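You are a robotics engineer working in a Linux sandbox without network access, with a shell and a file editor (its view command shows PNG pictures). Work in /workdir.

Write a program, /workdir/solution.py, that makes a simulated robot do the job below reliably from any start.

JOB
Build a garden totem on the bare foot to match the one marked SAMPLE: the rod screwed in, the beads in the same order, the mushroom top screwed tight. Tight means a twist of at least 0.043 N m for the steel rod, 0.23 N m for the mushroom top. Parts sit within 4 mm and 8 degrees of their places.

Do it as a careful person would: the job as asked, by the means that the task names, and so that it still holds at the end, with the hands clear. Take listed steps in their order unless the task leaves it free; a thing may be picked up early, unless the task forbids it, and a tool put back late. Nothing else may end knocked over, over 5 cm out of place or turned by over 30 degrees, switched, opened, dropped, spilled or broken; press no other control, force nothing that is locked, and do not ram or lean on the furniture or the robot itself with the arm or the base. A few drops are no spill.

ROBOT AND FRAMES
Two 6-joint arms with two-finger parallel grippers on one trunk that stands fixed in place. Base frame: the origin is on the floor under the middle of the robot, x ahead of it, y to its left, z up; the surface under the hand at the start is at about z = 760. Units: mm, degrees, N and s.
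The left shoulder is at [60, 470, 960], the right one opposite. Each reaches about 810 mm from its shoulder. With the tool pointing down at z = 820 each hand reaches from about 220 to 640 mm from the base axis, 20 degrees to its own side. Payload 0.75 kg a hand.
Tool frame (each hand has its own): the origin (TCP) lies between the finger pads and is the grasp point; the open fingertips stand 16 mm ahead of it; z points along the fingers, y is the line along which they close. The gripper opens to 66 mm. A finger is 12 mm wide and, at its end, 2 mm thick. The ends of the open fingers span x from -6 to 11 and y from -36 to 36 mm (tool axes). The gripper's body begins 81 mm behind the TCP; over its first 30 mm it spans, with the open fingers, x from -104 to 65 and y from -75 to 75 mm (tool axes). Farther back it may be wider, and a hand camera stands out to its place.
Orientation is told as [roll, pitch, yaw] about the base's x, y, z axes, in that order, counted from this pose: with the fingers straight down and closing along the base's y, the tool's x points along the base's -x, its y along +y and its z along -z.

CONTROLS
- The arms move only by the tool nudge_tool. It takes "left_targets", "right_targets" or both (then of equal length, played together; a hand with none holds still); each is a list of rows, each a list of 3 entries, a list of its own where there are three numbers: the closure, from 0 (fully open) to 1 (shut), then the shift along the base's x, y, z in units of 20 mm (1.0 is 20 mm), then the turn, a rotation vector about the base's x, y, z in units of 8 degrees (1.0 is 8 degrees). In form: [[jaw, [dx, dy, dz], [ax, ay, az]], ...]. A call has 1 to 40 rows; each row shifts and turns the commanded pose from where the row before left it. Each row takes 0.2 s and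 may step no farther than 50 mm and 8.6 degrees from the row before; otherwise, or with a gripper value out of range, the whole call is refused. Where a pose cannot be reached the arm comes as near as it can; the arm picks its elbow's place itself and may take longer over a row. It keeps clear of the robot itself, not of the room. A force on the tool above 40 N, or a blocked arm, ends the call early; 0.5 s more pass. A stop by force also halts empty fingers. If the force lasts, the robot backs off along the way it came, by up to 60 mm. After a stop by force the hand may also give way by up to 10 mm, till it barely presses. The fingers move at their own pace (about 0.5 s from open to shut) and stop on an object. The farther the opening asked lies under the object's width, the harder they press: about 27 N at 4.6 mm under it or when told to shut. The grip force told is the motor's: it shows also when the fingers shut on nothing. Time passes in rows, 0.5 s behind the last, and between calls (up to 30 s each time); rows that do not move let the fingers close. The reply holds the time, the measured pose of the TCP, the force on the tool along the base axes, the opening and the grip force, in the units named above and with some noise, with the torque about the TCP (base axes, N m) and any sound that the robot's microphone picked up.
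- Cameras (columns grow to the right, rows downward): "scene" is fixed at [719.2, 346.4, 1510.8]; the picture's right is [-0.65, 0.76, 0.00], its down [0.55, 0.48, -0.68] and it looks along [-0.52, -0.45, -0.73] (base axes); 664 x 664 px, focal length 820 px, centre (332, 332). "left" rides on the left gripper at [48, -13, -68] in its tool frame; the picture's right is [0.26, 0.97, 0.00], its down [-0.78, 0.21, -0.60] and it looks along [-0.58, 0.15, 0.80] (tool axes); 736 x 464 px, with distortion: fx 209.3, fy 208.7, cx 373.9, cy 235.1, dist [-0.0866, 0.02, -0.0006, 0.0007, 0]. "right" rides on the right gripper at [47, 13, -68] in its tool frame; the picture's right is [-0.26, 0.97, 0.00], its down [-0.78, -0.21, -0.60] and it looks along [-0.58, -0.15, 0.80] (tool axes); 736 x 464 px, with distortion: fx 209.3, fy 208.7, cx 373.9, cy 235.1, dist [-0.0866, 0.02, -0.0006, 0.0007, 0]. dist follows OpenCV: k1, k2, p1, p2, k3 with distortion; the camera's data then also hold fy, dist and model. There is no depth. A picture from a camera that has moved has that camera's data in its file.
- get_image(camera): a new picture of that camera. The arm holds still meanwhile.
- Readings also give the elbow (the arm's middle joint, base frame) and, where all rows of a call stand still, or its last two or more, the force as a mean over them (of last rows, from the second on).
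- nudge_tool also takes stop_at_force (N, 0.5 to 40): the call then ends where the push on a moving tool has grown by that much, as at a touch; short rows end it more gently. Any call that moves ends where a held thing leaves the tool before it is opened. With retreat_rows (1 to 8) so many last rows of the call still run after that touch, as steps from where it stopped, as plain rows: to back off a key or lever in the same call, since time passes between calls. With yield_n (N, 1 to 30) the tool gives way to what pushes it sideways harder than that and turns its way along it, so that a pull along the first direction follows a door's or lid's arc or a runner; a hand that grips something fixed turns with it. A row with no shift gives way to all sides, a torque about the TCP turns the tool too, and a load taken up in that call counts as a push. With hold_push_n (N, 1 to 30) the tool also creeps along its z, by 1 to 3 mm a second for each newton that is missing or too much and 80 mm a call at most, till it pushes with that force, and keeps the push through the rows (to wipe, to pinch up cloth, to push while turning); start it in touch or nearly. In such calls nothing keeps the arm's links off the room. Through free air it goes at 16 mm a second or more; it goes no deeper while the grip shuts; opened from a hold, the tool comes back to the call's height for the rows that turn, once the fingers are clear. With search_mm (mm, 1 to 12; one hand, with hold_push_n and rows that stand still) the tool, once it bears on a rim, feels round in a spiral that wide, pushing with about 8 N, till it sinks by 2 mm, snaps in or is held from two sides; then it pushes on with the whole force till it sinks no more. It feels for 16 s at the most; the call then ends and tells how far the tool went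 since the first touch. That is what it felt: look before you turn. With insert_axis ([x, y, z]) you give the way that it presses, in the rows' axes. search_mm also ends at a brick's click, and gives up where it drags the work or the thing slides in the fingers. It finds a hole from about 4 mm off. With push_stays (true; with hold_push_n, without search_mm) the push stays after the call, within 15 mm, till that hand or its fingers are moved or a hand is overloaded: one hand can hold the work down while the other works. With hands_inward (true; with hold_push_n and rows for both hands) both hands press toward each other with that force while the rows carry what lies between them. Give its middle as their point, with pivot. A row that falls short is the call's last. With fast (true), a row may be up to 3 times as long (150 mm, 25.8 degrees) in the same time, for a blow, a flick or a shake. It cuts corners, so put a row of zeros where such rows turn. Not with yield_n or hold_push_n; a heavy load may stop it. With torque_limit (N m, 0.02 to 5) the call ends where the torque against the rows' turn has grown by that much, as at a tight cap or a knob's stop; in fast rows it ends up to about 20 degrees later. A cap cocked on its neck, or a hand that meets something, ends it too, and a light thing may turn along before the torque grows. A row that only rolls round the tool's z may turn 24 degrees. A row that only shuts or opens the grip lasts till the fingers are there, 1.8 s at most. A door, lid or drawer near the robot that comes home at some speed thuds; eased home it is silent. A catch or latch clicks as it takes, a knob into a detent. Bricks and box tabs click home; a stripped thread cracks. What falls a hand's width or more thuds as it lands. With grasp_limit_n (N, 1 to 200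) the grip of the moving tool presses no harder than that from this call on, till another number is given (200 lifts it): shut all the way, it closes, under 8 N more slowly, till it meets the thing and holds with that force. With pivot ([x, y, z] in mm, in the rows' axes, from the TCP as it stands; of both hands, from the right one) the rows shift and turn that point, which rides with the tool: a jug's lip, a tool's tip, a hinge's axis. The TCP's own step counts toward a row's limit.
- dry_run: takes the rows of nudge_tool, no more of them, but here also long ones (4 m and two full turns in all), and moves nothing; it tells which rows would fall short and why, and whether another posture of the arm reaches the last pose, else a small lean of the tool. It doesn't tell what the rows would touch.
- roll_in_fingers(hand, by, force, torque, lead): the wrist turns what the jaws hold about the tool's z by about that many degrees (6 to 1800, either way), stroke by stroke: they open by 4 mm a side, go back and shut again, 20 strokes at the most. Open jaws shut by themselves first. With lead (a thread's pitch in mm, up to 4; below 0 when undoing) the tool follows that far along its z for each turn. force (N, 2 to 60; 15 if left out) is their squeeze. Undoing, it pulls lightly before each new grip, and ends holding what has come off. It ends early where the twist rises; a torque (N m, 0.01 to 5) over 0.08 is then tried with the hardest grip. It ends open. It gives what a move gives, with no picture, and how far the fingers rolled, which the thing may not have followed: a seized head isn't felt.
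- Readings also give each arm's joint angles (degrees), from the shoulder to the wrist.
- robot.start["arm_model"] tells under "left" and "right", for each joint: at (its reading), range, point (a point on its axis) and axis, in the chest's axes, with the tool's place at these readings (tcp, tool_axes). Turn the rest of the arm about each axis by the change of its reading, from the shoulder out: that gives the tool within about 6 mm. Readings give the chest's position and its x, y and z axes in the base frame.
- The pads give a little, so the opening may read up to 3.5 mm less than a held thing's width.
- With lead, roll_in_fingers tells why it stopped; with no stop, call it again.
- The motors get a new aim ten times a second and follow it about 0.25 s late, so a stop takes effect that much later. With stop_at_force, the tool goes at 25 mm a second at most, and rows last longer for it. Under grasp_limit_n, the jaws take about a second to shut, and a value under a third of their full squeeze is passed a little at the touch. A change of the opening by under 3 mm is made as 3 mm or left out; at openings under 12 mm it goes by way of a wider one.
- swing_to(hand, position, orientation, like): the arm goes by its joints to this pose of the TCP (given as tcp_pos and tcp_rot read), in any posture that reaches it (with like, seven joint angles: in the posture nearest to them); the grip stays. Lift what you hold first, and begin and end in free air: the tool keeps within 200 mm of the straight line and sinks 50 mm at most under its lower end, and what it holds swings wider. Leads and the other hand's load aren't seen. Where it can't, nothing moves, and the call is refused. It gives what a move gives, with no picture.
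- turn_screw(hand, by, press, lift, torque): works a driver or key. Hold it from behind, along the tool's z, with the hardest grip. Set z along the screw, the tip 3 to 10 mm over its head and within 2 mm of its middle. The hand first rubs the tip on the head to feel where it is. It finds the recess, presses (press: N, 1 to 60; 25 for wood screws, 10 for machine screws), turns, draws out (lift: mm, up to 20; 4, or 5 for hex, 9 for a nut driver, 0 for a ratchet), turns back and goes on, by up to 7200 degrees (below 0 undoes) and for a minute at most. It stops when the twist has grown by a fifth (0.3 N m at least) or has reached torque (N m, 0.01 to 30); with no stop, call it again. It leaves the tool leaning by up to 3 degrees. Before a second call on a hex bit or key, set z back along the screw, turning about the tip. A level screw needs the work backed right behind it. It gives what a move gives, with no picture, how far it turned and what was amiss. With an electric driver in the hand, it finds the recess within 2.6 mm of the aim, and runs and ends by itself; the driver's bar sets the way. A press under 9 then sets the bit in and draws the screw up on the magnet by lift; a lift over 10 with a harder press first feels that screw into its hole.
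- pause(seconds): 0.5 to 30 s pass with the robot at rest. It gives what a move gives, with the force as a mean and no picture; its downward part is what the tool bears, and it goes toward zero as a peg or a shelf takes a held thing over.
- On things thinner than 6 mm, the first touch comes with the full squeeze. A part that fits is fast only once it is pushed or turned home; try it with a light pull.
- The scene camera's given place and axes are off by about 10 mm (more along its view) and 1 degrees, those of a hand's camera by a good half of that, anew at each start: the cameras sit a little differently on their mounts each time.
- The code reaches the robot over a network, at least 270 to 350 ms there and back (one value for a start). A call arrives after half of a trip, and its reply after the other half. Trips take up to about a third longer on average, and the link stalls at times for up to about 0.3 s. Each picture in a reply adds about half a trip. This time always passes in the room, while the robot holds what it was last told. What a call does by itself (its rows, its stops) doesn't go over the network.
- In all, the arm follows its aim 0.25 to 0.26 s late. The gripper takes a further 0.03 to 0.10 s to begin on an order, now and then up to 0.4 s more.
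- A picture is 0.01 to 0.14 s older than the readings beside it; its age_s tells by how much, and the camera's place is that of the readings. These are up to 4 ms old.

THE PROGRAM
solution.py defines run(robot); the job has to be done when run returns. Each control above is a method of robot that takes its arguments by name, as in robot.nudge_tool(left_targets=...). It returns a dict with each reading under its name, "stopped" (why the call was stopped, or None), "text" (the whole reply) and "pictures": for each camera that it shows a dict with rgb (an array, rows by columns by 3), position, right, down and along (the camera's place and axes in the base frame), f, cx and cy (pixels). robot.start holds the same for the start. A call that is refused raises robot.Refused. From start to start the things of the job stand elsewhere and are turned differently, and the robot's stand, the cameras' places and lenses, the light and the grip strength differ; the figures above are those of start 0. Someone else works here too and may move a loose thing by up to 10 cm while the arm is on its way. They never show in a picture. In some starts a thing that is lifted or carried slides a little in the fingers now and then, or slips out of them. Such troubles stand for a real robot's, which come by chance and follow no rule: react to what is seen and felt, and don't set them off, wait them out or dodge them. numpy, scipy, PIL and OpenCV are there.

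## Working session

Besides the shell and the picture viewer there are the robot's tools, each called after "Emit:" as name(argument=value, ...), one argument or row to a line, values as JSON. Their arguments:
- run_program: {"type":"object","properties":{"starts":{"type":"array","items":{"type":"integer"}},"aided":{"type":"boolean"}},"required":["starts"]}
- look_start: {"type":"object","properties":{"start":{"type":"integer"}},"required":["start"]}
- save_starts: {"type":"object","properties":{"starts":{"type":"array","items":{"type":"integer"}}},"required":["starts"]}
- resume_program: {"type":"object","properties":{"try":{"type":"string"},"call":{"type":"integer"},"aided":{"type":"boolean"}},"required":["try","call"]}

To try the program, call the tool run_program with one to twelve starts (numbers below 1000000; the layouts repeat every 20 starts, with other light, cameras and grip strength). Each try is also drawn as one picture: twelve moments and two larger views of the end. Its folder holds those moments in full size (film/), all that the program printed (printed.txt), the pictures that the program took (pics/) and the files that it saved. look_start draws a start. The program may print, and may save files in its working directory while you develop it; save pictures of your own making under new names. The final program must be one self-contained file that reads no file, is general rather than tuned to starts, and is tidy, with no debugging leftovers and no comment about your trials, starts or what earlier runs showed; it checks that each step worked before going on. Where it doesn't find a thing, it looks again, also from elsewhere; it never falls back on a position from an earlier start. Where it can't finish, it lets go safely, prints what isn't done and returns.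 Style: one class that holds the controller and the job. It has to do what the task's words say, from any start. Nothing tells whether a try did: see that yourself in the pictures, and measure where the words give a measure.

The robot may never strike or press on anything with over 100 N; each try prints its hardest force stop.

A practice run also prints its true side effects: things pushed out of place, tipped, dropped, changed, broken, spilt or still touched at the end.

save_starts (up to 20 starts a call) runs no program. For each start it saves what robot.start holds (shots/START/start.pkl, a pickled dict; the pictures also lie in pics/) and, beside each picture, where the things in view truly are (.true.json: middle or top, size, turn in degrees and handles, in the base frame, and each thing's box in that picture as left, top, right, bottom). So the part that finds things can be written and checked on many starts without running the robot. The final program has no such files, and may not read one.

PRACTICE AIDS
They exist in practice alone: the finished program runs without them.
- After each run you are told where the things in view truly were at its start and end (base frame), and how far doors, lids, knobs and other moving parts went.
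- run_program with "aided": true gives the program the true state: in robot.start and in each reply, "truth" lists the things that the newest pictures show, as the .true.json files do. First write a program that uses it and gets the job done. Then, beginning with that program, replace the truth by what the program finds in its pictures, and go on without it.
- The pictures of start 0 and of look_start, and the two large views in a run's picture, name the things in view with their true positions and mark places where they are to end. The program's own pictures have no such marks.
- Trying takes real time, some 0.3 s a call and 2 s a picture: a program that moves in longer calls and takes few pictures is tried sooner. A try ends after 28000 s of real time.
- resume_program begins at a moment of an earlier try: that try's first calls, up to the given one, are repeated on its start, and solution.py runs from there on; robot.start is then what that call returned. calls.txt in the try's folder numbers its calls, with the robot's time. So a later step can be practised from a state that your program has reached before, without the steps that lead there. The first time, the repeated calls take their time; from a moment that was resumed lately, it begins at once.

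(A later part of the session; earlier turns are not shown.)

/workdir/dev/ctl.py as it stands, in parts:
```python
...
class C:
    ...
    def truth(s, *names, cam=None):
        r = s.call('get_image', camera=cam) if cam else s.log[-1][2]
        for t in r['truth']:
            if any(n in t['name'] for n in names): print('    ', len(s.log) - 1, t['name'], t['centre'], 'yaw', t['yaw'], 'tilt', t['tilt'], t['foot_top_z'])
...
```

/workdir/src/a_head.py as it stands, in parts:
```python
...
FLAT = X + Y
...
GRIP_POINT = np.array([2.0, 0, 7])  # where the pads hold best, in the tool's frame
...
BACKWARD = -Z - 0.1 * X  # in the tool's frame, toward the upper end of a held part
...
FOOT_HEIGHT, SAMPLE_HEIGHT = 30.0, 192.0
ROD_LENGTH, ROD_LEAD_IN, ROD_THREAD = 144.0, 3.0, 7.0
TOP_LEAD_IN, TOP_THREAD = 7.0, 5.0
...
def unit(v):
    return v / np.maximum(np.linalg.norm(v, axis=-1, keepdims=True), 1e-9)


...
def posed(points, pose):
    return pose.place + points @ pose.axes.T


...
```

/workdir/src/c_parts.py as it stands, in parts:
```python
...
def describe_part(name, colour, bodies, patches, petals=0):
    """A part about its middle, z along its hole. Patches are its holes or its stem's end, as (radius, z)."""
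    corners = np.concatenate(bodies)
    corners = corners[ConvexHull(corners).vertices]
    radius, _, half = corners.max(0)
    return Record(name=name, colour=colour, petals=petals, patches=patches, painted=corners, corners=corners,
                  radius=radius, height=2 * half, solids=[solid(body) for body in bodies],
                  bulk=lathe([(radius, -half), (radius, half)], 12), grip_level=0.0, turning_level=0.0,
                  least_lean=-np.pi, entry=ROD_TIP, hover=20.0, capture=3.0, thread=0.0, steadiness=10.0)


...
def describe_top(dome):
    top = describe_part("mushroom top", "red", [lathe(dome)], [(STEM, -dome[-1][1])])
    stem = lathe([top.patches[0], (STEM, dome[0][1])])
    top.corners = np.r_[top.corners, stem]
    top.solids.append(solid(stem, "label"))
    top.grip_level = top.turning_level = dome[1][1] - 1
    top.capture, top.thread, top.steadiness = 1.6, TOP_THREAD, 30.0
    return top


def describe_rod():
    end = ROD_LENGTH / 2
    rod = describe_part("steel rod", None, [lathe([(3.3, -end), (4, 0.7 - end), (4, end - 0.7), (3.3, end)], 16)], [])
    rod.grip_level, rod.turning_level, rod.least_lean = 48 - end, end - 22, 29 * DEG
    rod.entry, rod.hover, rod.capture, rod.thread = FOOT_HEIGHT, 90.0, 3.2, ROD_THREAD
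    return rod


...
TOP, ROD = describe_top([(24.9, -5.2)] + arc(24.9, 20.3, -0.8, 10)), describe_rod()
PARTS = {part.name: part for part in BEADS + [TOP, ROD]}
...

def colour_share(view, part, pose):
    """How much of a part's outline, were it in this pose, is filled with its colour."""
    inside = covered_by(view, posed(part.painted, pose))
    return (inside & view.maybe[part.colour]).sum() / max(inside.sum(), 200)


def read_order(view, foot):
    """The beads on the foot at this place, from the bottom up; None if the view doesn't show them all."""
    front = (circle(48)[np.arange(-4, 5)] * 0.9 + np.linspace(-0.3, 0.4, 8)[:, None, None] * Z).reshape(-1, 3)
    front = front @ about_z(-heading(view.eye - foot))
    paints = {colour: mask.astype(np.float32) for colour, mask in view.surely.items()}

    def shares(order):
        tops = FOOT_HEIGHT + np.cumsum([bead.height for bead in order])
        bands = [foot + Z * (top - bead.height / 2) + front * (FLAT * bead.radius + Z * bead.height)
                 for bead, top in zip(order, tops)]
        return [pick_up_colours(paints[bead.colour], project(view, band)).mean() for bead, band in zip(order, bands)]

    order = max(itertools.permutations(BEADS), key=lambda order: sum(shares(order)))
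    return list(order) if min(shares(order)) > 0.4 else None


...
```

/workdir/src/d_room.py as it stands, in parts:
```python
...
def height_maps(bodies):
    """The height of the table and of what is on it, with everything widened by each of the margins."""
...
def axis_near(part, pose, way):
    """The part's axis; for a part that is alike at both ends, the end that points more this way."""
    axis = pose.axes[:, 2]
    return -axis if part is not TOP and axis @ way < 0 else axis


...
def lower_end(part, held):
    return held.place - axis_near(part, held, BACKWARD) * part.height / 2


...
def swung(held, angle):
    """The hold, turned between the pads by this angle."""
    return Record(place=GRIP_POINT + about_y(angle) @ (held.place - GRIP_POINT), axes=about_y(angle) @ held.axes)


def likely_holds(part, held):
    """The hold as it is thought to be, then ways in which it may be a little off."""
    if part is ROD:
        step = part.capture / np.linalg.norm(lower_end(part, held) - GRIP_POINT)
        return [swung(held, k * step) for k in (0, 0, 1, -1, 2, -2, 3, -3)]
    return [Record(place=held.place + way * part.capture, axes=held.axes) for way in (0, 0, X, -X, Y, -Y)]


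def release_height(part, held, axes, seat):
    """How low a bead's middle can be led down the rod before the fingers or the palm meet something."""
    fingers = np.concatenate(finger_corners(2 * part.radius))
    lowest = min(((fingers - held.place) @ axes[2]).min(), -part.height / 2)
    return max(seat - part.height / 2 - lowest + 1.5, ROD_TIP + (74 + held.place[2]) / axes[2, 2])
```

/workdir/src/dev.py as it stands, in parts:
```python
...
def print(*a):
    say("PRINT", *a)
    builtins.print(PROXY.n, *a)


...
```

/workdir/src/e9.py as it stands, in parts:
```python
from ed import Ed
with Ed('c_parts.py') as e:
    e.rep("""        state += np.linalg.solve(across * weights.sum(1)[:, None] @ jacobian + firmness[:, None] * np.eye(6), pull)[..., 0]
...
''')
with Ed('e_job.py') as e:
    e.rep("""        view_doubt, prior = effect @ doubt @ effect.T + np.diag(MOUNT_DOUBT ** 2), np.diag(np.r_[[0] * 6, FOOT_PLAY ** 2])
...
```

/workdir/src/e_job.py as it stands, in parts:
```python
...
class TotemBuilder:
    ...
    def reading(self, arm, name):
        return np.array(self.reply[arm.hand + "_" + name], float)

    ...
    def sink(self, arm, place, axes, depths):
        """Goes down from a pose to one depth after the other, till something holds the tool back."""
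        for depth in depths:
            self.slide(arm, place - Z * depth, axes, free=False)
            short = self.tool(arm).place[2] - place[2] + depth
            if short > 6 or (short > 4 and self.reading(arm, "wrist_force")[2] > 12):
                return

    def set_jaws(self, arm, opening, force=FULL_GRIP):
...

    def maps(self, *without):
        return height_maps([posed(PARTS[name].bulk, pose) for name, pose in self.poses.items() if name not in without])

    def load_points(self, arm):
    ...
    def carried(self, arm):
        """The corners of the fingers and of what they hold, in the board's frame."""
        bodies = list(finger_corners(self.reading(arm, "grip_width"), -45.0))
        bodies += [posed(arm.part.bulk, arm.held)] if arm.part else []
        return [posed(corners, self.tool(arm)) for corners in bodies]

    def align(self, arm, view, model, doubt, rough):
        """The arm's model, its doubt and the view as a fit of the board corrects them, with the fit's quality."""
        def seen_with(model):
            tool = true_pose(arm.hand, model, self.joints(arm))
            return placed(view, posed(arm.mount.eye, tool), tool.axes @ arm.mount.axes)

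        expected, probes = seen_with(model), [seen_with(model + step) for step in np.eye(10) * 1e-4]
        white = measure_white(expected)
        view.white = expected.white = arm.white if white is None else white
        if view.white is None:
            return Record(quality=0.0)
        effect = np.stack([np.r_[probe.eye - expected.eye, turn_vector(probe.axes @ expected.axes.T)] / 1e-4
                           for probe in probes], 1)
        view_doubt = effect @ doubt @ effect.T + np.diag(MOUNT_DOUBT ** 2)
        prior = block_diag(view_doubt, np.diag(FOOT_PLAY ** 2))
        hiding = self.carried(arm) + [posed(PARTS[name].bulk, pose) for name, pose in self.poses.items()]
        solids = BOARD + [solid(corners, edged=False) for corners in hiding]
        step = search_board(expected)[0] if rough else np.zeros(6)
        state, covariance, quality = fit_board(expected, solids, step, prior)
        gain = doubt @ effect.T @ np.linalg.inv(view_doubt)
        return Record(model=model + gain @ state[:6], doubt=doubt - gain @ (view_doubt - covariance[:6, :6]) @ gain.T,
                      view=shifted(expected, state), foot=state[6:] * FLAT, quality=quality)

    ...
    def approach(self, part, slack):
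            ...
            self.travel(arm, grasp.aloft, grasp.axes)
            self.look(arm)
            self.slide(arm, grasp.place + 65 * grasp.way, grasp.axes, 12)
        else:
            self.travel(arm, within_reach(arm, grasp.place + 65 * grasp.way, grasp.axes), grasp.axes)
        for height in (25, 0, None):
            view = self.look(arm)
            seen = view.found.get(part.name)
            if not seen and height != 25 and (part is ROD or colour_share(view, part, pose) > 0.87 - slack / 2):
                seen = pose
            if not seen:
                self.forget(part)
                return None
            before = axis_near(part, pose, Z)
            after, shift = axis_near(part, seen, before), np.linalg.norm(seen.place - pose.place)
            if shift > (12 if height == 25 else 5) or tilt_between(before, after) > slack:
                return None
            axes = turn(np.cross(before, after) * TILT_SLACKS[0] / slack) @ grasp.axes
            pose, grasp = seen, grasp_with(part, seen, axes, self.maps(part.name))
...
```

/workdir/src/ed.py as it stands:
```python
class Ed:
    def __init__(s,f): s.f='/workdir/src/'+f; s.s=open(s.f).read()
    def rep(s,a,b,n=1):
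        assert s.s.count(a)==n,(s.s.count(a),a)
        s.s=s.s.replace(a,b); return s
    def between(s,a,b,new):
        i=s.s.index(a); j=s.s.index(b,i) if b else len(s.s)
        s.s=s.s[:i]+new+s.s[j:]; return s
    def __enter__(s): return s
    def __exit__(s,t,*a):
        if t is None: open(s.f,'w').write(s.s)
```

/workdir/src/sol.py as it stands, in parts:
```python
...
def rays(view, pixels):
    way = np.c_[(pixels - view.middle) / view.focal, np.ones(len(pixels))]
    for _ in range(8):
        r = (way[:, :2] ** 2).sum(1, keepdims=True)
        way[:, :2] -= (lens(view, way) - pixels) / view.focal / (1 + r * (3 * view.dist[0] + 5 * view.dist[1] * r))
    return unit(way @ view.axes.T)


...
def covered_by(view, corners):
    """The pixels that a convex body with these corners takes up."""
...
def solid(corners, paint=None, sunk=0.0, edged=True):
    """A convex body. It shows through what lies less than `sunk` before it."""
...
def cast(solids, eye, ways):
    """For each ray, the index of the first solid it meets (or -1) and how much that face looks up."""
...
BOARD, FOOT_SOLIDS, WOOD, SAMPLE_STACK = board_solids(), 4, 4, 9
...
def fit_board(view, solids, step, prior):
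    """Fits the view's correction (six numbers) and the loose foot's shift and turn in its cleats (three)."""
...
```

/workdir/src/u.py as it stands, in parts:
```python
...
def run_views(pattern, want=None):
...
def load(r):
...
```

View /workdir/pics/a.png

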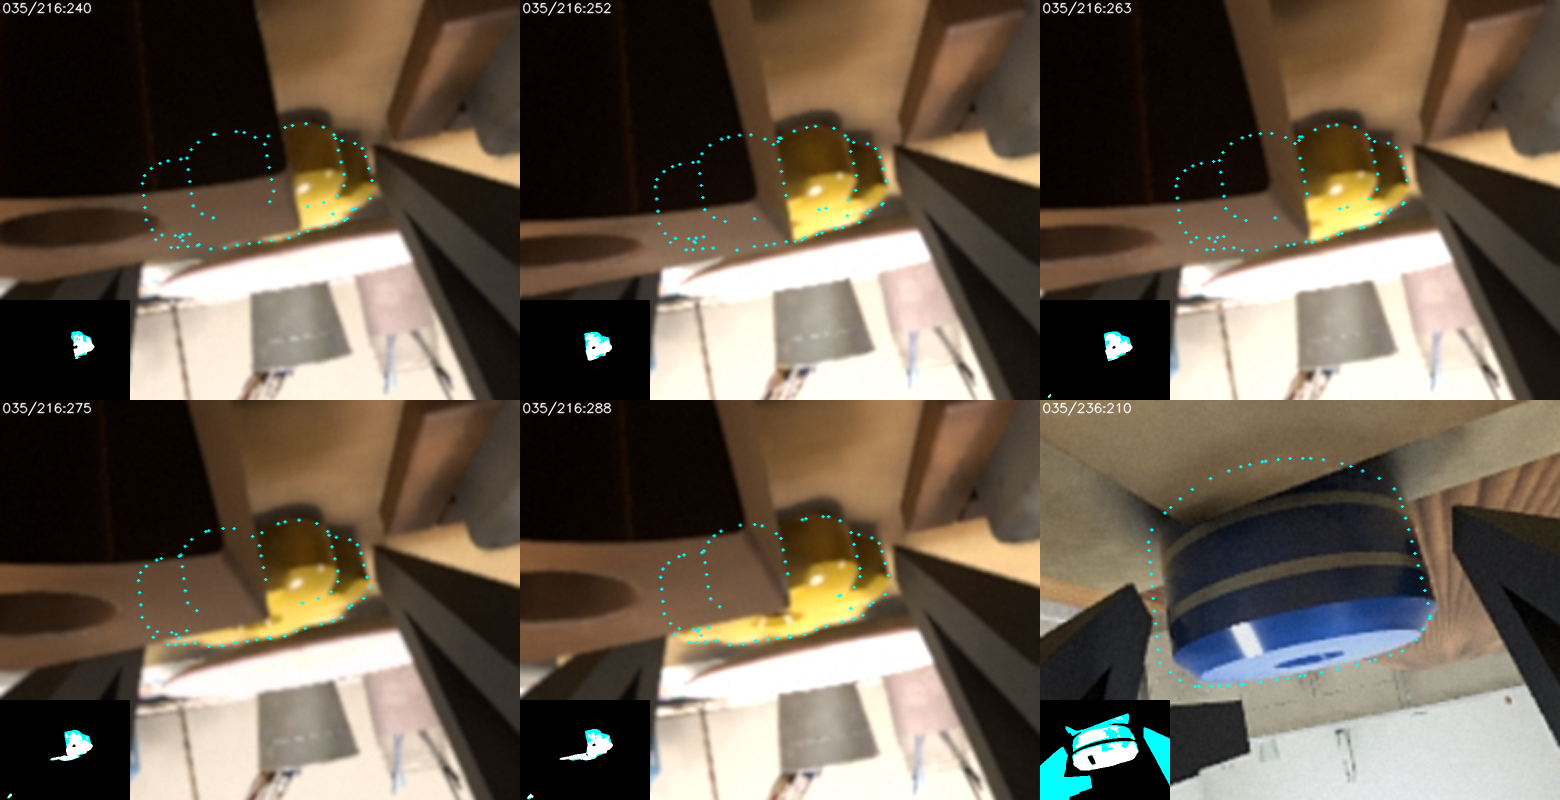

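```bash
cd /workdir/src; mkdir -p keep/pre_e10; cp [a-e]_*.py keep/pre_e10/; grep -n "capture" [a-e]_*.py; cat > e10.py <<'EOF'
from ed import Ed
with Ed('c_parts.py') as e:
    e.between('def colour_share','def read_order','''def colour_share(view, part, pose, scenery):
    """How much of what should show of a part, were it in this pose, has its colour."""
    corners = posed(part.painted, pose)
    pixels = np.argwhere(covered_by(view, corners))[::7, ::-1]
    columns, rows = pixels[cast([solid(corners)] + scenery, view.eye, rays(view, pixels))[0] == 0].T
    return view.maybe[part.colour][rows, columns].sum() / max(len(rows), 100)


''')
    e.rep("hover=20.0, capture=3.0, thread","hover=20.0, thread")
    e.rep("top.capture, top.thread, top.steadiness = 1.6, TOP_THREAD, 30.0","top.thread, top.steadiness = TOP_THREAD, 30.0")
    e.rep("rod.entry, rod.hover, rod.capture, rod.thread = FOOT_HEIGHT, 90.0, 3.2, ROD_THREAD","rod.entry, rod.hover, rod.thread = FOOT_HEIGHT, 90.0, ROD_THREAD")
with Ed('d_room.py') as e:
    e.between('def likely_holds','def release_height','''def likely_holds(part, held):
    """The hold about as it is thought to be, then ways in which it may be a little off."""
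    if part is ROD:
        step = 3.2 / np.linalg.norm(lower_end(part, held) - GRIP_POINT)
        return [swung(held, k * step) for k in (0, 0, 1, -1, 2, -2, 3, -3)]
    outward = np.cross(Y, axis_near(part, held, BACKWARD))
    return [Record(place=held.place + ahead * outward + aside * Y, axes=held.axes)
            for ahead, aside in ((0.5, 0), (1.3, 0), (3, 0), (-1.8, 0), (0.8, 2.2), (0.8, -2.2))]


''')
with Ed('e_job.py') as e:
    e.rep('''            short = self.tool(arm).place[2] - place[2] + depth
            if short > 6 or (short > 4 and self.reading(arm, "wrist_force")[2] > 12):
                return
''','''            above = self.tool(arm).place[2] - place[2]
            patience = 4 if self.reading(arm, "wrist_force")[2] > 12 else 6 if above < 2.5 else 10
            if above + depth > patience:
                return
''')
    e.rep('''    def maps(self, *without):
        return height_maps([posed(PARTS[name].bulk, pose) for name, pose in self.poses.items() if name not in without])
''','''    def bodies(self, *without):
        return [posed(PARTS[name].bulk, pose) for name, pose in self.poses.items() if name not in without]

    def maps(self, *without):
        return height_maps(self.bodies(*without))
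''')
    e.rep('''    def align(self, arm''','''    def scenery(self, arm, *without):
        return BOARD + [solid(corners, edged=False) for corners in self.carried(arm) + self.bodies(*without)]

    def align(self, arm''')
    e.rep('''        hiding = self.carried(arm) + [posed(PARTS[name].bulk, pose) for name, pose in self.poses.items()]
        solids = BOARD + [solid(corners, edged=False) for corners in hiding]
''','')
    e.rep("fit_board(expected, solids, step, prior)","fit_board(expected, self.scenery(arm), step, prior)")
    e.rep('''            if not seen and height != 25 and (part is ROD or colour_share(view, part, pose) > 0.87 - slack / 2):
                seen = pose
''','''            if not seen and height != 25:
                if part is ROD or colour_share(view, part, pose, self.scenery(arm, part.name)) > 0.87 - slack / 2:
                    seen = pose
''')
EOF
python3 e10.py; python3 mk.py dev.py
cat > t56.py <<'EOF'
from u import *
def old(view, part, pose):
    inside = covered_by(view, posed(part.painted, pose))
    return (inside & view.maybe[part.colour]).sum() / max(inside.sum(), 200)
res=[]
for r in run_views('035*'):
    if r.part: continue
    tool=Record(**r.tool)
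    for name,p in r.poses.items():
        if name in r.built or name=='steel rod' or np.linalg.norm(p['place']-tool.place)>42: continue
        if name not in r.truth: continue
        v=load(r); part=PARTS[name]; p=Record(**p)
        sc=BOARD+[solid(c,edged=False) for c in v.carried+[posed(PARTS[n].bulk,Record(**q)) for n,q in r.poses.items() if n!=name]]
        off=Record(place=p.place+10*tool.axes[:,1],axes=p.axes); far=Record(place=p.place+12*unit(tool.axes[:,0]*FLAT),axes=p.axes)
        res.append((old(v,part,p),colour_share(v,part,p,sc),old(v,part,off),colour_share(v,part,off,sc),old(v,part,far),colour_share(v,part,far,sc)))
        if min(res[-1][:2])<.8: print(r.tag,name,np.round(res[-1],2),p.place-r.truth[name]['p'])
print(len(res)); print(np.percentile(res,[2,10,50,90],axis=0))
EOF
python3 t56.py
```

```text
c_parts.py:11:                  least_lean=-np.pi, entry=ROD_TIP, hover=20.0, capture=3.0, thread=0.0, steadiness=10.0)
c_parts.py:34:    top.capture, top.thread, top.steadiness = 1.6, TOP_THREAD, 30.0
c_parts.py:42:    rod.entry, rod.hover, rod.capture, rod.thread = FOOT_HEIGHT, 90.0, 3.2, ROD_THREAD
d_room.py:161:        step = part.capture / np.linalg.norm(lower_end(part, held) - GRIP_POINT)
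d_room.py:163:    return [Record(place=held.place + way * part.capture, axes=held.axes) for way in (0, 0, X, -X, Y, -Y)]
035/216:196 blue bead [0.72 0.84 0.58 0.67 0.56 0.77] [-2.18  1.63 -3.8 ]
035/216:240 yellow bead [0.28 0.82 0.27 0.53 0.19 0.64] [-0.07  0.12  0.17]
035/216:252 yellow bead [0.39 0.95 0.38 0.62 0.27 0.68] [-0.17  0.22  0.12]
035/216:263 yellow bead [0.4  0.9  0.39 0.6  0.27 0.67] [-0.11  0.22  0.1 ]
035/216:275 yellow bead [0.44 0.91 0.42 0.64 0.29 0.7 ] [-0.16  0.18  0.16]
035/216:288 yellow bead [0.48 0.93 0.44 0.66 0.32 0.71] [ 1.03  0.16 -0.05]
035/236:210 blue bead [0.71 0.79 0.63 0.68 0.55 0.69] [-4.9   3.13 -1.78]
035/238:427 mushroom top [0.72 0.73 0.51 0.51 0.34 0.34] [0.99 0.95 0.29]
035/238:431 mushroom top [0.71 0.73 0.51 0.51 0.34 0.34] [0.98 1.41 0.79]
035/256:191 blue bead [0.8  0.88 0.68 0.74 0.6  0.71] [-1.96 -1.04 -0.48]
165
[[0.45 0.83 0.43 0.58 0.3  0.56]
 [0.86 0.88 0.63 0.63 0.55 0.57]
 [0.94 0.95 0.73 0.73 0.61 0.63]
 [0.97 0.98 0.77 0.77 0.67 0.7 ]]
```

Emit:
run_program(
  starts=[236,276,296,258,253,239,249,220,221,223,225,226],
  aided=true,
)

```text
start 236: the program ran to its end; ended at 895 s after 456 calls; force stops 0; side effects: none; picture: runs/036_start236/film.png
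truly, at the start (base frame, mm): blue bead middle [392.0, -211.0, 775.0], turned 66.0 degrees; yellow bead middle [591.0, -32.0, 778.0], turned -83.0 degrees; green bead middle [401.0, -43.0, 788.0], turned -156.0 degrees; pink bead middle [432.0, 75.0, 778.0], turned 106.0 degrees; purple bead middle [353.0, 85.0, 773.0], turned 170.0 degrees; steel rod middle [515.0, -35.0, 842.0], turned -90.0 degrees; mushroom top middle [542.0, 201.0, 790.0], turned 13.0 degrees; sample totem middle [557.0, -135.0, 866.0], turned -90.0 degrees; totem board middle [495.0, 50.0, 780.0], turned -90.0 degrees; bare totem foot middle [525.0, 50.0, 785.0], turned -90.0 degrees
truly, at the end (base frame, mm): blue bead middle [524.0, 49.0, 815.0], turned -146.0 degrees; yellow bead middle [525.0, 51.0, 838.0], turned -34.0 degrees; green bead middle [524.0, 49.0, 863.0], turned -143.0 degrees; pink bead middle [524.0, 50.0, 889.0], turned 87.0 degrees; purple bead middle [525.0, 50.0, 909.0], turned 129.0 degrees; mushroom top middle [525.0, 50.0, 942.0], turned -90.0 degrees

start 276: the program ran to its end; ended at 905 s after 470 calls; force stops 0; side effects: none; picture: runs/036_start276/film.png
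truly, at the start (base frame, mm): blue bead middle [392.0, -211.0, 775.0], turned 66.0 degrees; yellow bead middle [591.0, -32.0, 778.0], turned -83.0 degrees; green bead middle [401.0, -43.0, 788.0], turned -156.0 degrees; pink bead middle [432.0, 75.0, 778.0], turned 106.0 degrees; purple bead middle [353.0, 85.0, 773.0], turned 170.0 degrees; steel rod middle [515.0, -35.0, 842.0], turned -90.0 degrees; mushroom top middle [542.0, 201.0, 790.0], turned 13.0 degrees; sample totem middle [557.0, -135.0, 866.0], turned -90.0 degrees; totem board middle [495.0, 50.0, 780.0], turned -90.0 degrees; bare totem foot middle [525.0, 50.0, 785.0], turned -90.0 degrees
truly, at the end (base frame, mm): blue bead middle [525.0, 50.0, 815.0], turned -149.0 degrees; yellow bead middle [525.0, 50.0, 838.0], turned -37.0 degrees; green bead middle [525.0, 51.0, 863.0], turned -142.0 degrees; pink bead middle [525.0, 51.0, 889.0], turned 80.0 degrees; purple bead middle [525.0, 51.0, 909.0], turned 127.0 degrees; mushroom top middle [526.0, 51.0, 942.0], turned -60.0 degrees

start 296: the program ran to its end; ended at 878 s after 461 calls; force stops 0; side effects: none; picture: runs/036_start296/film.png
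truly, at the start (base frame, mm): blue bead middle [392.0, -211.0, 775.0], turned 66.0 degrees; yellow bead middle [591.0, -32.0, 778.0], turned -83.0 degrees; green bead middle [401.0, -43.0, 788.0], turned -156.0 degrees; pink bead middle [432.0, 75.0, 778.0], turned 106.0 degrees; purple bead middle [353.0, 85.0, 773.0], turned 170.0 degrees; steel rod middle [515.0, -35.0, 842.0], turned -90.0 degrees; mushroom top middle [542.0, 201.0, 790.0], turned 13.0 degrees; sample totem middle [557.0, -135.0, 866.0], turned -90.0 degrees; totem board middle [495.0, 50.0, 780.0], turned -90.0 degrees; bare totem foot middle [525.0, 50.0, 785.0], turned -90.0 degrees
truly, at the end (base frame, mm): blue bead middle [525.0, 50.0, 815.0], turned -144.0 degrees; yellow bead middle [525.0, 50.0, 838.0], turned -35.0 degrees; green bead middle [525.0, 51.0, 863.0], turned -131.0 degrees; pink bead middle [525.0, 51.0, 889.0], turned 85.0 degrees; purple bead middle [525.0, 51.0, 909.0], turned 128.0 degrees; mushroom top middle [525.0, 51.0, 942.0], turned -63.0 degrees

start 258: the program ran to its end; ended at 949 s after 528 calls; force stops 0; side effects: none; picture: runs/036_start258/film.png
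truly, at the start (base frame, mm): blue bead middle [295.0, -80.0, 785.0], turned 80.0 degrees; yellow bead middle [365.0, 55.0, 778.0], turned 179.0 degrees; green bead middle [474.0, -141.0, 788.0], turned 84.0 degrees; pink bead middle [349.0, 211.0, 768.0], turned -41.0 degrees; purple bead middle [264.0, 96.0, 773.0], turned 149.0 degrees; steel rod middle [415.0, -135.0, 842.0], turned -90.0 degrees; mushroom top middle [566.0, 131.0, 781.0], turned -69.0 degrees; sample totem middle [457.0, -235.0, 866.0], turned -90.0 degrees; bare totem foot middle [425.0, -50.0, 785.0], turned -90.0 degrees; totem board middle [395.0, -50.0, 780.0], turned -90.0 degrees; phone middle [659.0, 183.0, 765.0], turned -126.0 degrees; painted plate middle [699.0, -118.0, 771.0], turned -90.0 degrees
truly, at the end (base frame, mm): blue bead middle [426.0, -48.0, 815.0], turned 71.0 degrees; yellow bead middle [425.0, -49.0, 838.0], turned 168.0 degrees; green bead middle [425.0, -49.0, 863.0], turned -180.0 degrees; pink bead middle [426.0, -48.0, 889.0], turned 175.0 degrees; purple bead middle [425.0, -48.0, 909.0], turned 100.0 degrees; mushroom top middle [426.0, -49.0, 942.0], turned -108.0 degrees; sample totem middle [457.0, -235.0, 866.0], turned -90.0 degrees
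truly, parts that move: phone side button slides from 0 (shut) to 1 (open) mm: -0 at the start, -0 to -0 on the way, -0 at the end

start 253: the program ran to its end; ended at 1133 s after 577 calls; force stops 0; side effects: none; picture: runs/036_start253/film.png
truly, at the start (base frame, mm): blue bead middle [520.0, -38.0, 785.0], turned 10.0 degrees; yellow bead middle [451.0, 124.0, 768.0], turned 1.0 degrees; green bead middle [511.0, -130.0, 788.0], turned 46.0 degrees; pink bead middle [417.0, -93.0, 776.0], turned 41.0 degrees; purple bead middle [584.0, -288.0, 773.0], turned 37.0 degrees; steel rod middle [672.0, -156.0, 842.0], turned -45.0 degrees; mushroom top middle [346.0, 50.0, 780.0], turned -104.0 degrees; bare totem foot middle [619.0, -88.0, 785.0], turned -45.0 degrees
truly, at the end (base frame, mm): blue bead middle [618.0, -88.0, 815.0], turned 53.0 degrees; yellow bead middle [618.0, -88.0, 838.0], turned -109.0 degrees; green bead middle [618.0, -88.0, 863.0], turned 109.0 degrees; pink bead middle [617.0, -88.0, 889.0], turned 178.0 degrees; purple bead middle [617.0, -88.0, 909.0], turned 23.0 degrees; steel rod middle [619.0, -88.0, 862.0], turned -36.0 degrees; mushroom top middle [618.0, -88.0, 942.0], turned -139.0 degrees

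start 239: the program ran to its end; ended at 1291 s after 625 calls; force stops 0; side effects: none; picture: runs/036_start239/film.png
truly, at the start (base frame, mm): blue bead middle [614.0, -295.0, 782.0], turned -63.0 degrees; yellow bead middle [544.0, -25.0, 778.0], turned -71.0 degrees; green bead middle [528.0, -163.0, 788.0], turned -105.0 degrees; pink bead middle [333.0, 26.0, 768.0], turned -122.0 degrees; purple bead middle [443.0, -141.0, 773.0], turned -92.0 degrees; steel rod middle [672.0, -156.0, 842.0], turned -45.0 degrees; mushroom top middle [480.0, 77.0, 790.0], turned 172.0 degrees; bare totem foot middle [619.0, -88.0, 785.0], turned -45.0 degrees; totem board middle [598.0, -110.0, 780.0], turned -45.0 degrees; phone middle [619.0, 242.0, 765.0], turned -81.0 degrees
truly, at the end (base frame, mm): blue bead middle [620.0, -87.0, 815.0], turned 47.0 degrees; yellow bead middle [621.0, -86.0, 838.0], turned -31.0 degrees; green bead middle [621.0, -86.0, 863.0], turned -174.0 degrees; pink bead middle [621.0, -86.0, 889.0], turned -112.0 degrees; purple bead middle [620.0, -86.0, 909.0], turned -113.0 degrees; steel rod middle [620.0, -87.0, 862.0], turned -36.0 degrees; mushroom top middle [620.0, -87.0, 942.0], turned 82.0 degrees
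368 Trouble: the right arm doesn't get where it should

start 249: the program ran to its end; ended at 954 s after 484 calls; force stops 0; side effects: none; picture: runs/036_start249/film.png
truly, at the start (base frame, mm): blue bead middle [439.0, -23.0, 785.0], turned -19.0 degrees; yellow bead middle [375.0, 160.0, 775.0], turned -100.0 degrees; green bead middle [468.0, -123.0, 788.0], turned 126.0 degrees; pink bead middle [507.0, 176.0, 778.0], turned -101.0 degrees; purple bead middle [362.0, -134.0, 773.0], turned 143.0 degrees; steel rod middle [515.0, -35.0, 842.0], turned -90.0 degrees; mushroom top middle [439.0, 70.0, 790.0], turned 1.0 degrees; sample totem middle [557.0, -135.0, 866.0], turned -90.0 degrees; totem board middle [495.0, 50.0, 780.0], turned -90.0 degrees; bare totem foot middle [525.0, 50.0, 785.0], turned -90.0 degrees
truly, at the end (base frame, mm): blue bead middle [524.0, 51.0, 815.0], turned -50.0 degrees; yellow bead middle [525.0, 51.0, 838.0], turned -1.0 degrees; green bead middle [525.0, 51.0, 863.0], turned 140.0 degrees; pink bead middle [525.0, 51.0, 889.0], turned -107.0 degrees; purple bead middle [524.0, 51.0, 909.0], turned -172.0 degrees; mushroom top middle [525.0, 50.0, 942.0], turned -93.0 degrees

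start 220: the program ran to its end; ended at 916 s after 471 calls; force stops 0; side effects: none; picture: runs/036_start220/film.png
truly, at the start (base frame, mm): blue bead middle [305.0, -56.0, 785.0], turned 60.0 degrees; yellow bead middle [306.0, -153.0, 778.0], turned -118.0 degrees; green bead middle [484.0, -146.0, 788.0], turned -23.0 degrees; pink bead middle [304.0, 231.0, 768.0], turned 177.0 degrees; purple bead middle [450.0, 66.0, 783.0], turned -89.0 degrees; steel rod middle [415.0, -135.0, 842.0], turned -90.0 degrees; mushroom top middle [369.0, 152.0, 790.0], turned -52.0 degrees; sample totem middle [457.0, -235.0, 866.0], turned -90.0 degrees; bare totem foot middle [425.0, -50.0, 785.0], turned -90.0 degrees; totem board middle [395.0, -50.0, 780.0], turned -90.0 degrees; phone middle [659.0, 183.0, 765.0], turned -126.0 degrees; painted plate middle [699.0, -118.0, 771.0], turned -90.0 degrees
truly, at the end (base frame, mm): blue bead middle [425.0, -49.0, 815.0], turned 48.0 degrees; yellow bead middle [426.0, -49.0, 838.0], turned -117.0 degrees; green bead middle [426.0, -50.0, 863.0], turned 85.0 degrees; pink bead middle [426.0, -50.0, 889.0], turned -127.0 degrees; purple bead middle [426.0, -50.0, 909.0], turned -71.0 degrees; mushroom top middle [426.0, -50.0, 942.0], turned -108.0 degrees; sample totem middle [457.0, -235.0, 866.0], turned -90.0 degrees
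220 Trouble: stopped in row 6 (left hand): the held thing left the tool; the commanded pose is now the measured one
322 Trouble: stopped in row 5 (left hand): the held thing left the tool; the commanded pose is now the measured one

start 221: the program ran to its end; ended at 752 s after 408 calls; force stops 0; side effects: none; picture: runs/036_start221/film.png
truly, at the start (base frame, mm): blue bead middle [348.0, 12.0, 785.0], turned 70.0 degrees; yellow bead middle [464.0, 265.0, 778.0], turned 45.0 degrees; green bead middle [318.0, -141.0, 780.0], turned 175.0 degrees; pink bead middle [526.0, 380.0, 768.0], turned -165.0 degrees; purple bead middle [312.0, 212.0, 777.0], turned 86.0 degrees; steel rod middle [465.0, 15.0, 842.0], turned -90.0 degrees; mushroom top middle [383.0, 100.0, 790.0], turned -101.0 degrees; sample totem middle [507.0, -85.0, 866.0], turned -90.0 degrees; totem board middle [445.0, 100.0, 780.0], turned -90.0 degrees; bare totem foot middle [475.0, 100.0, 785.0], turned -90.0 degrees
truly, at the end (base frame, mm): blue bead middle [475.0, 100.0, 815.0], turned 107.0 degrees; yellow bead middle [476.0, 99.0, 838.0], turned 31.0 degrees; green bead middle [475.0, 99.0, 863.0], turned 27.0 degrees; pink bead middle [476.0, 99.0, 889.0], turned -139.0 degrees; purple bead middle [476.0, 99.0, 909.0], turned 36.0 degrees; mushroom top middle [475.0, 100.0, 942.0], turned -169.0 degrees

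start 223: the program ran to its end; ended at 696 s after 379 calls; force stops 0; side effects: none; picture: runs/036_start223/film.png
truly, at the start (base frame, mm): blue bead middle [265.0, -36.0, 780.0], turned 18.0 degrees; yellow bead middle [497.0, 324.0, 768.0], turned -156.0 degrees; green bead middle [460.0, -55.0, 788.0], turned 160.0 degrees; pink bead middle [349.0, 273.0, 778.0], turned -24.0 degrees; purple bead middle [380.0, 132.0, 783.0], turned -90.0 degrees; steel rod middle [415.0, -35.0, 842.0], turned -90.0 degrees; mushroom top middle [379.0, 194.0, 790.0], turned -93.0 degrees; sample totem middle [457.0, -135.0, 866.0], turned -90.0 degrees; bare totem foot middle [425.0, 50.0, 785.0], turned -90.0 degrees; totem board middle [395.0, 50.0, 780.0], turned -90.0 degrees; phone middle [659.0, 283.0, 765.0], turned -126.0 degrees
truly, at the end (base frame, mm): blue bead middle [424.0, 49.0, 815.0], turned 85.0 degrees; yellow bead middle [424.0, 49.0, 838.0], turned -128.0 degrees; green bead middle [426.0, 50.0, 863.0], turned 147.0 degrees; pink bead middle [426.0, 50.0, 889.0], turned -36.0 degrees; purple bead middle [425.0, 50.0, 909.0], turned -48.0 degrees; mushroom top middle [425.0, 50.0, 942.0], turned -170.0 degrees

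start 225: the program ran to its end; ended at 887 s after 445 calls; force stops 0; side effects: none; picture: runs/036_start225/film.png
truly, at the start (base frame, mm): blue bead middle [314.0, -138.0, 780.0], turned -167.0 degrees; yellow bead middle [549.0, 191.0, 778.0], turned -170.0 degrees; green bead middle [420.0, -188.0, 788.0], turned -76.0 degrees; pink bead middle [417.0, 248.0, 774.0], turned -22.0 degrees; purple bead middle [346.0, 105.0, 783.0], turned 134.0 degrees; steel rod middle [465.0, -85.0, 842.0], turned -90.0 degrees; mushroom top middle [365.0, -43.0, 790.0], turned -147.0 degrees; sample totem middle [507.0, -185.0, 866.0], turned -90.0 degrees; totem board middle [445.0, 0.0, 780.0], turned -90.0 degrees; bare totem foot middle [475.0, 0.0, 785.0], turned -90.0 degrees
truly, at the end (base frame, mm): blue bead middle [477.0, 1.0, 815.0], turned -124.0 degrees; yellow bead middle [476.0, 1.0, 838.0], turned 176.0 degrees; green bead middle [477.0, 1.0, 863.0], turned -90.0 degrees; pink bead middle [476.0, 1.0, 889.0], turned -125.0 degrees; purple bead middle [476.0, 1.0, 909.0], turned 124.0 degrees; mushroom top middle [476.0, 0.0, 942.0], turned 149.0 degrees

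start 226: the program ran to its end; ended at 742 s after 414 calls; force stops 0; side effects: none; picture: runs/036_start226/film.png
truly, at the start (base frame, mm): blue bead middle [306.0, -317.0, 785.0], turned -117.0 degrees; yellow bead middle [308.0, 71.0, 768.0], turned 58.0 degrees; green bead middle [321.0, -419.0, 788.0], turned 47.0 degrees; pink bead middle [271.0, -199.0, 778.0], turned -116.0 degrees; purple bead middle [249.0, -8.0, 783.0], turned 154.0 degrees; steel rod middle [365.0, -285.0, 842.0], turned -90.0 degrees; mushroom top middle [378.0, -118.0, 790.0], turned 85.0 degrees; sample totem middle [407.0, -385.0, 866.0], turned -90.0 degrees; bare totem foot middle [375.0, -200.0, 785.0], turned -90.0 degrees; totem board middle [345.0, -200.0, 780.0], turned -90.0 degrees; painted plate middle [649.0, -268.0, 771.0], turned -90.0 degrees
truly, at the end (base frame, mm): blue bead middle [375.0, -201.0, 815.0], turned -95.0 degrees; yellow bead middle [376.0, -199.0, 838.0], turned 15.0 degrees; green bead middle [375.0, -200.0, 863.0], turned 110.0 degrees; pink bead middle [376.0, -199.0, 889.0], turned -123.0 degrees; purple bead middle [375.0, -200.0, 909.0], turned 131.0 degrees; steel rod middle [375.0, -200.0, 862.0], turned -64.0 degrees; mushroom top middle [375.0, -200.0, 942.0], turned -62.0 degrees; sample totem middle [407.0, -385.0, 866.0], turned -90.0 degrees; bare totem foot middle [375.0, -200.0, 785.0], turned -89.0 degrees; totem board middle [345.0, -200.0, 780.0], turned -90.0 degrees
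truly, parts that move: phone side button slides from 0 (shut) to 1 (open) mm: -0 at the start, -0 to -0 on the way, -0 at the end
```

```bash
cd /workdir; python3 src/stats.py 036; echo; awk '$1>=345 && $1<=385' runs/036_start239/log.txt | cut -c1-230; echo;  awk '$1>=355 && $1<=385' runs/035_start235/log.txt | cut -c1-230
```

```text
220 st:(3.0) rod[n17 sp 5.1/1.7/0.9 end 0:0.06 0:0.09 f200] ye:a2P2! pu:a2P2! top[n15 sp 5.0/0.7 end 11:-0.23 60:-0.29 f19]
221 st:(3.0) rod[n12 sp 5.3/0.0 end 0:0.06 0:0.13 f200] gr:a5 top[n8 sp 5.0/0.9 end 57:-0.36 18:-0.44 f19]
223 st:(2.7) rod[n12 sp 4.4/0.9 end 0:0.11 0:0.14 f200] top[n8 sp 5.0/0.6 end 62:-0.37 9:-0.36 f19]
225 st:(3.1) rod[n21 sp 3.9/0.5 end 59:0.19 0:0.12 f200] bl:H gr:a2 pu:(2.3,11.1) top[n15 sp 3.8/0.8 end 38:-0.35 11:-0.46 f19]
226 st:(2.9) rod[n16 sp 3.6/3.1/1.0 end 0:0.04 0:0.11 f200] top[n8 sp 4.5/0.0 end 84:-0.36 24:-0.54 f19]
236 st:(3.1) rod[n23 sp 4.8/0.0 end 0:0.11 0:0.15 f200] bl:H top[n15 sp 4.4/0.9 end 34:-0.31 43:-0.15 f19]
239 st:(3.3) rod[n45 sp 6.0/0.2 end 0:0.25 0:0.25 f200] ye:a3 gr:a2! pi:a4 top[n25 sp 5.0/0.9 end 53:0.21 1:-0.36 f19]
249 st:(2.9) rod[n21 sp 3.9/0.4 end 51:0.13 0:0.19 f200] gr:(0.6,14.4) mu:(1.2,6.6) top[n15 sp 5.0/0.9 end 79:-0.14 -1:-0.55 f19]
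253 st:(3.3) rod[n36 sp 6.4/0.0 end 0:0.17 0:0.22 f200] ye:a2P2D gr:H pu:a2(2.0,13.8) top[n20 sp 5.0/1.2 end 68:-0.43 1:-0.47 f19]
258 st:(3.1) rod[n17 sp 4.3/3.4/0.0 end 0:0.06 0:0.09 f200] ye:(3.2,3.5,12.3) mu:a4P3DD top[n8 sp 4.7/0.6 end 85:-0.40 10:-0.44 f19]
276 st:(3.1) rod[n23 sp 5.0/0.0 end 0:0.24 0:0.20 f200] bl:a2 top[n15 sp 5.0/0.4 end 29:-0.25 19:-0.23 f19]
296 st:(3.0) rod[n25 sp 5.9/0.0 end 0:0.17 0:0.11 f200] gr:a2 top[n15 sp 5.0/0.9 end 35:-0.17 16:-0.34 f19]

 349   727      sink 2.0/1 1.2/0 2.1/0 2.0/3 -4.2/1 -2.4/0 -2.0/0 -1.5/0
 350   727   look right q0.52 at [ -2.7   0.4 170.6] dq [ 0.4  0.1 -0.4 -1.  -4.1 -4.5] foot [0.2 0.1] cpu 0.1 | 
 350   727      held yellow bead est [ -0.3  -0.1 158.4] t0 true [  1.8  -0.7 158. ] t0 y-33 foot [ 1.8  0.7 15. ] t0 y-46 w 52.8
 350   727   touch got 13.1 end [ -0.3  -0.1 150.9] true [  1.8  -0.7 158. ] t0 y-33 foot [ 1.8  0.7 15. ] t0 y-46
 353   735   let_go right 199.00 -> None 
 354   735   look right q0.47 at [ -3.2  -0.9 195.7] dq [ 0.4  0.1 -0.4 -1.  -4.1 -4.6] foot [ 0.4 -0. ] cpu 0.1 | 
 354   735   height_on_totem view yellow bead -> 1.90 | true [ 2.5 -0.  68. ] t0 y-33
 354   735 == STEP add green bead
 354   735   grasp green bead right pose pose([-117.6   11.3   17.8] z[-0.49, -0.27, 0.83] q0.33) true [-114.9   11.3   18. ] t0 y-105 q [ 36.4  52.3  58.5 -13.3  69.2 136.2] lean 40 lack 0.9 ease 0.7
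 357   744   look right q0.35 at [-128.4   18.3   87.5] dq [ 0.4  0.3 -0.5 -1.  -4.  -4.4] foot [-0.2  0.4] cpu 0.3 | gr [-2.4  0.2 -0.7] t0/0 q0.50; pu [-0.9 -0.1 -0.2] t0/0 q0.59
 357   744   approach green bead 0.20 -> None | true [-114.9   11.3   18. ] t0 y-105
 357   744   grasp green bead right pose pose([-117.3   11.5   17.3] z[0.0, 0.0, 1.0] q0.50) true [-114.9   11.3   18. ] t0 y-105 q [ 19.   55.5  60.6  44.6  71.7 -99.8] lean 39 lack 0.0 ease 0.7
 360   754   look right q0.32 at [-117.7    8.4   88.2] dq [ 0.3  0.2 -0.4 -1.  -4.3 -4.6] foot [-0.  -0.1] cpu 0.6 | gr [-3.  -0.9  0. ] t0/0 q0.56; pu [-1.  -1.1 -0. ] t0/0 q0.61; mu [-1.1  1.5 -0.4] t0/0 q0.61
 362   757   look right q0.33 at [-120.1    8.7   49.2] dq [ 0.3  0.2 -0.3 -1.  -4.3 -4.7] foot [-0.2 -0.1] cpu 0.7 | gr [-2.4 -0.1 -0.5] t0/0 q0.44; pu [-1.4 -2.2 -0.1] t0/0 q0.42; mu [-2.9 -0.8 -0.5] t0/0 q0.62
 365   761   look right q0.24 at [-119.3    8.4   24.1] dq [ 0.3  0.2 -0.3 -1.  -4.3 -4.8] foot [ 0.  -0.1] cpu 0.5 | gr [-2.6 -0.4 -0.5] t0/0 q0.33; mu [-1.7  1.6 -0.6] t0/0 q0.58
 365   761   approach green bead 0.20 -> pose([-118.9    8.4   24.1] z[0.32, 0.56, -0.77]) | true [-114.9   11.3   18. ] t0 y-105
 367   766   pick_up green bead -> right | true [-117.7    9.9   55. ] t1 y-105
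 368   771 PRINT Trouble: the right arm doesn't get where it should
 370   774   recover -> None 
 372   776   look right q0.47 at [ -3.3   0.8 209.1] dq [ 0.4  0.2 -0.3 -0.9 -4.3 -4.7] foot [0. 0.] cpu 0.1 | 
 372   776      held green bead est [ -1.    0.3 202.1] t0 true [  1.8   0.7 202. ] t0 y-176 foot [ 1.8  0.7 15. ] t0 y-46 w 40.8
 374   778   look right q0.48 at [ -3.    0.4 196. ] dq [ 0.4  0.1 -0.4 -0.8 -4.2 -4.7] foot [ 0. -0.] cpu 0.1 | 
 374   778      held green bead est [ -0.2  -0.2 189. ] t0 true [  1.8  -0.7 188. ] t1 y-176 foot [ 1.8  0.7 15. ] t0 y-46 w 40.8
 384   791      sink 2.8/0 3.4/3 1.7/2 2.6/2 3.9/3 3.8/2 2.6/2 3.6/3
 385   791   look right q0.49 at [ -2.5   1.  180.5] dq [ 0.4  0.2 -0.4 -0.8 -4.2 -4.7] foot [0.3 0.1] cpu 0.1 | 
 385   791      held green bead est [  0.3   0.4 173.5] t0 true [  2.5  -0.  173. ] t0 y-176 foot [ 1.8  0.7 15. ] t0 y-46 w 40.8
 385   791   touch got 8.5 end [  0.4   0.4 155.5] true [  2.5  -0.  173. ] t0 y-176 foot [ 1.8  0.7 15. ] t0 y-46

 355   598   let_go left 231.00 -> None 
 356   598   look left q0.57 at [ -0.8  -0.2 230.5] dq [ 0.5 -0.2  0.  -1.9  0.4  0. ] foot [-0.1 -0.4] cpu 0.1 | 
 356   598   height_on_totem view mushroom top -> 4.90 | true [  1.  -1. 176.] t0 y-35
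 356   598 == STEP tighten_top
 358   603   look left q0.55 at [-45.6  72.6 237.2] dq [ 0.4 -0.2  0.  -2.   0.5  0.1] foot [ 0.4 -0.5] cpu 0.1 | 
 358   603   view_spot [  0.   0. 144.] 150 0.70 0 -> view 
 358   603   height_on_totem view mushroom top -> 5.47 | true [  1.  -1. 176.] t0 y-35
 358   603   spare_thread mushroom top -> 5.00 | true [  1.  -1. 176.] t0 y-35
 361   610   look left q0.57 at [ -8.7  11.4 238.2] dq [ 0.5 -0.1  0.1 -2.   0.4 -0.1] foot [-0.  -0.6] cpu 0.1 | 
 364   615   look left q0.53 at [ -0.3  -0.5 174.5] dq [ 0.5 -0.2  0.1 -1.9  0.4 -0.1] foot [ 0.1 -0.6] cpu 0.1 | 
 366   619   look left q0.55 at [  0.5  -1.6 180.4] dq [ 0.4 -0.1  0.1 -1.9  0.4 -0.1] foot [ 0.6 -0.6] cpu 0.1 | 
 367   623   begin_strokes plan(left 239) mushroom top 174.70 -> None | true [  1.  -1. 176.] t0 y-35
 373   636 PRINT Trouble: the left arm doesn't get where it should
 376   640   recover -> None 
 378   646   look left q0.54 at [-43.7  73.8 238.4] dq [ 0.4 -0.1  0.1 -1.9  0.4  0. ] foot [ 0.5 -0.4] cpu 0.1 | 
 378   646   view_spot [  0.   0. 144.] 150 0.70 0 -> view 
 378   646   height_on_totem view mushroom top -> 4.43 | true [  1.  -1. 176.] t0 y85
 378   646   spare_thread mushroom top -> 4.43 | true [  1.  -1. 176.] t0 y85
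 381   653   look left q0.56 at [ -9.   13.3 235.8] dq [ 0.5 -0.1  0.  -2.   0.4 -0. ] foot [ 0.  -0.5] cpu 0.1 | 
 384   658   look left q0.53 at [  1.1  -0.2 177.4] dq [ 0.5 -0.1  0.1 -1.9  0.3 -0. ] foot [ 0.2 -0.7] cpu 0.1 | 
```

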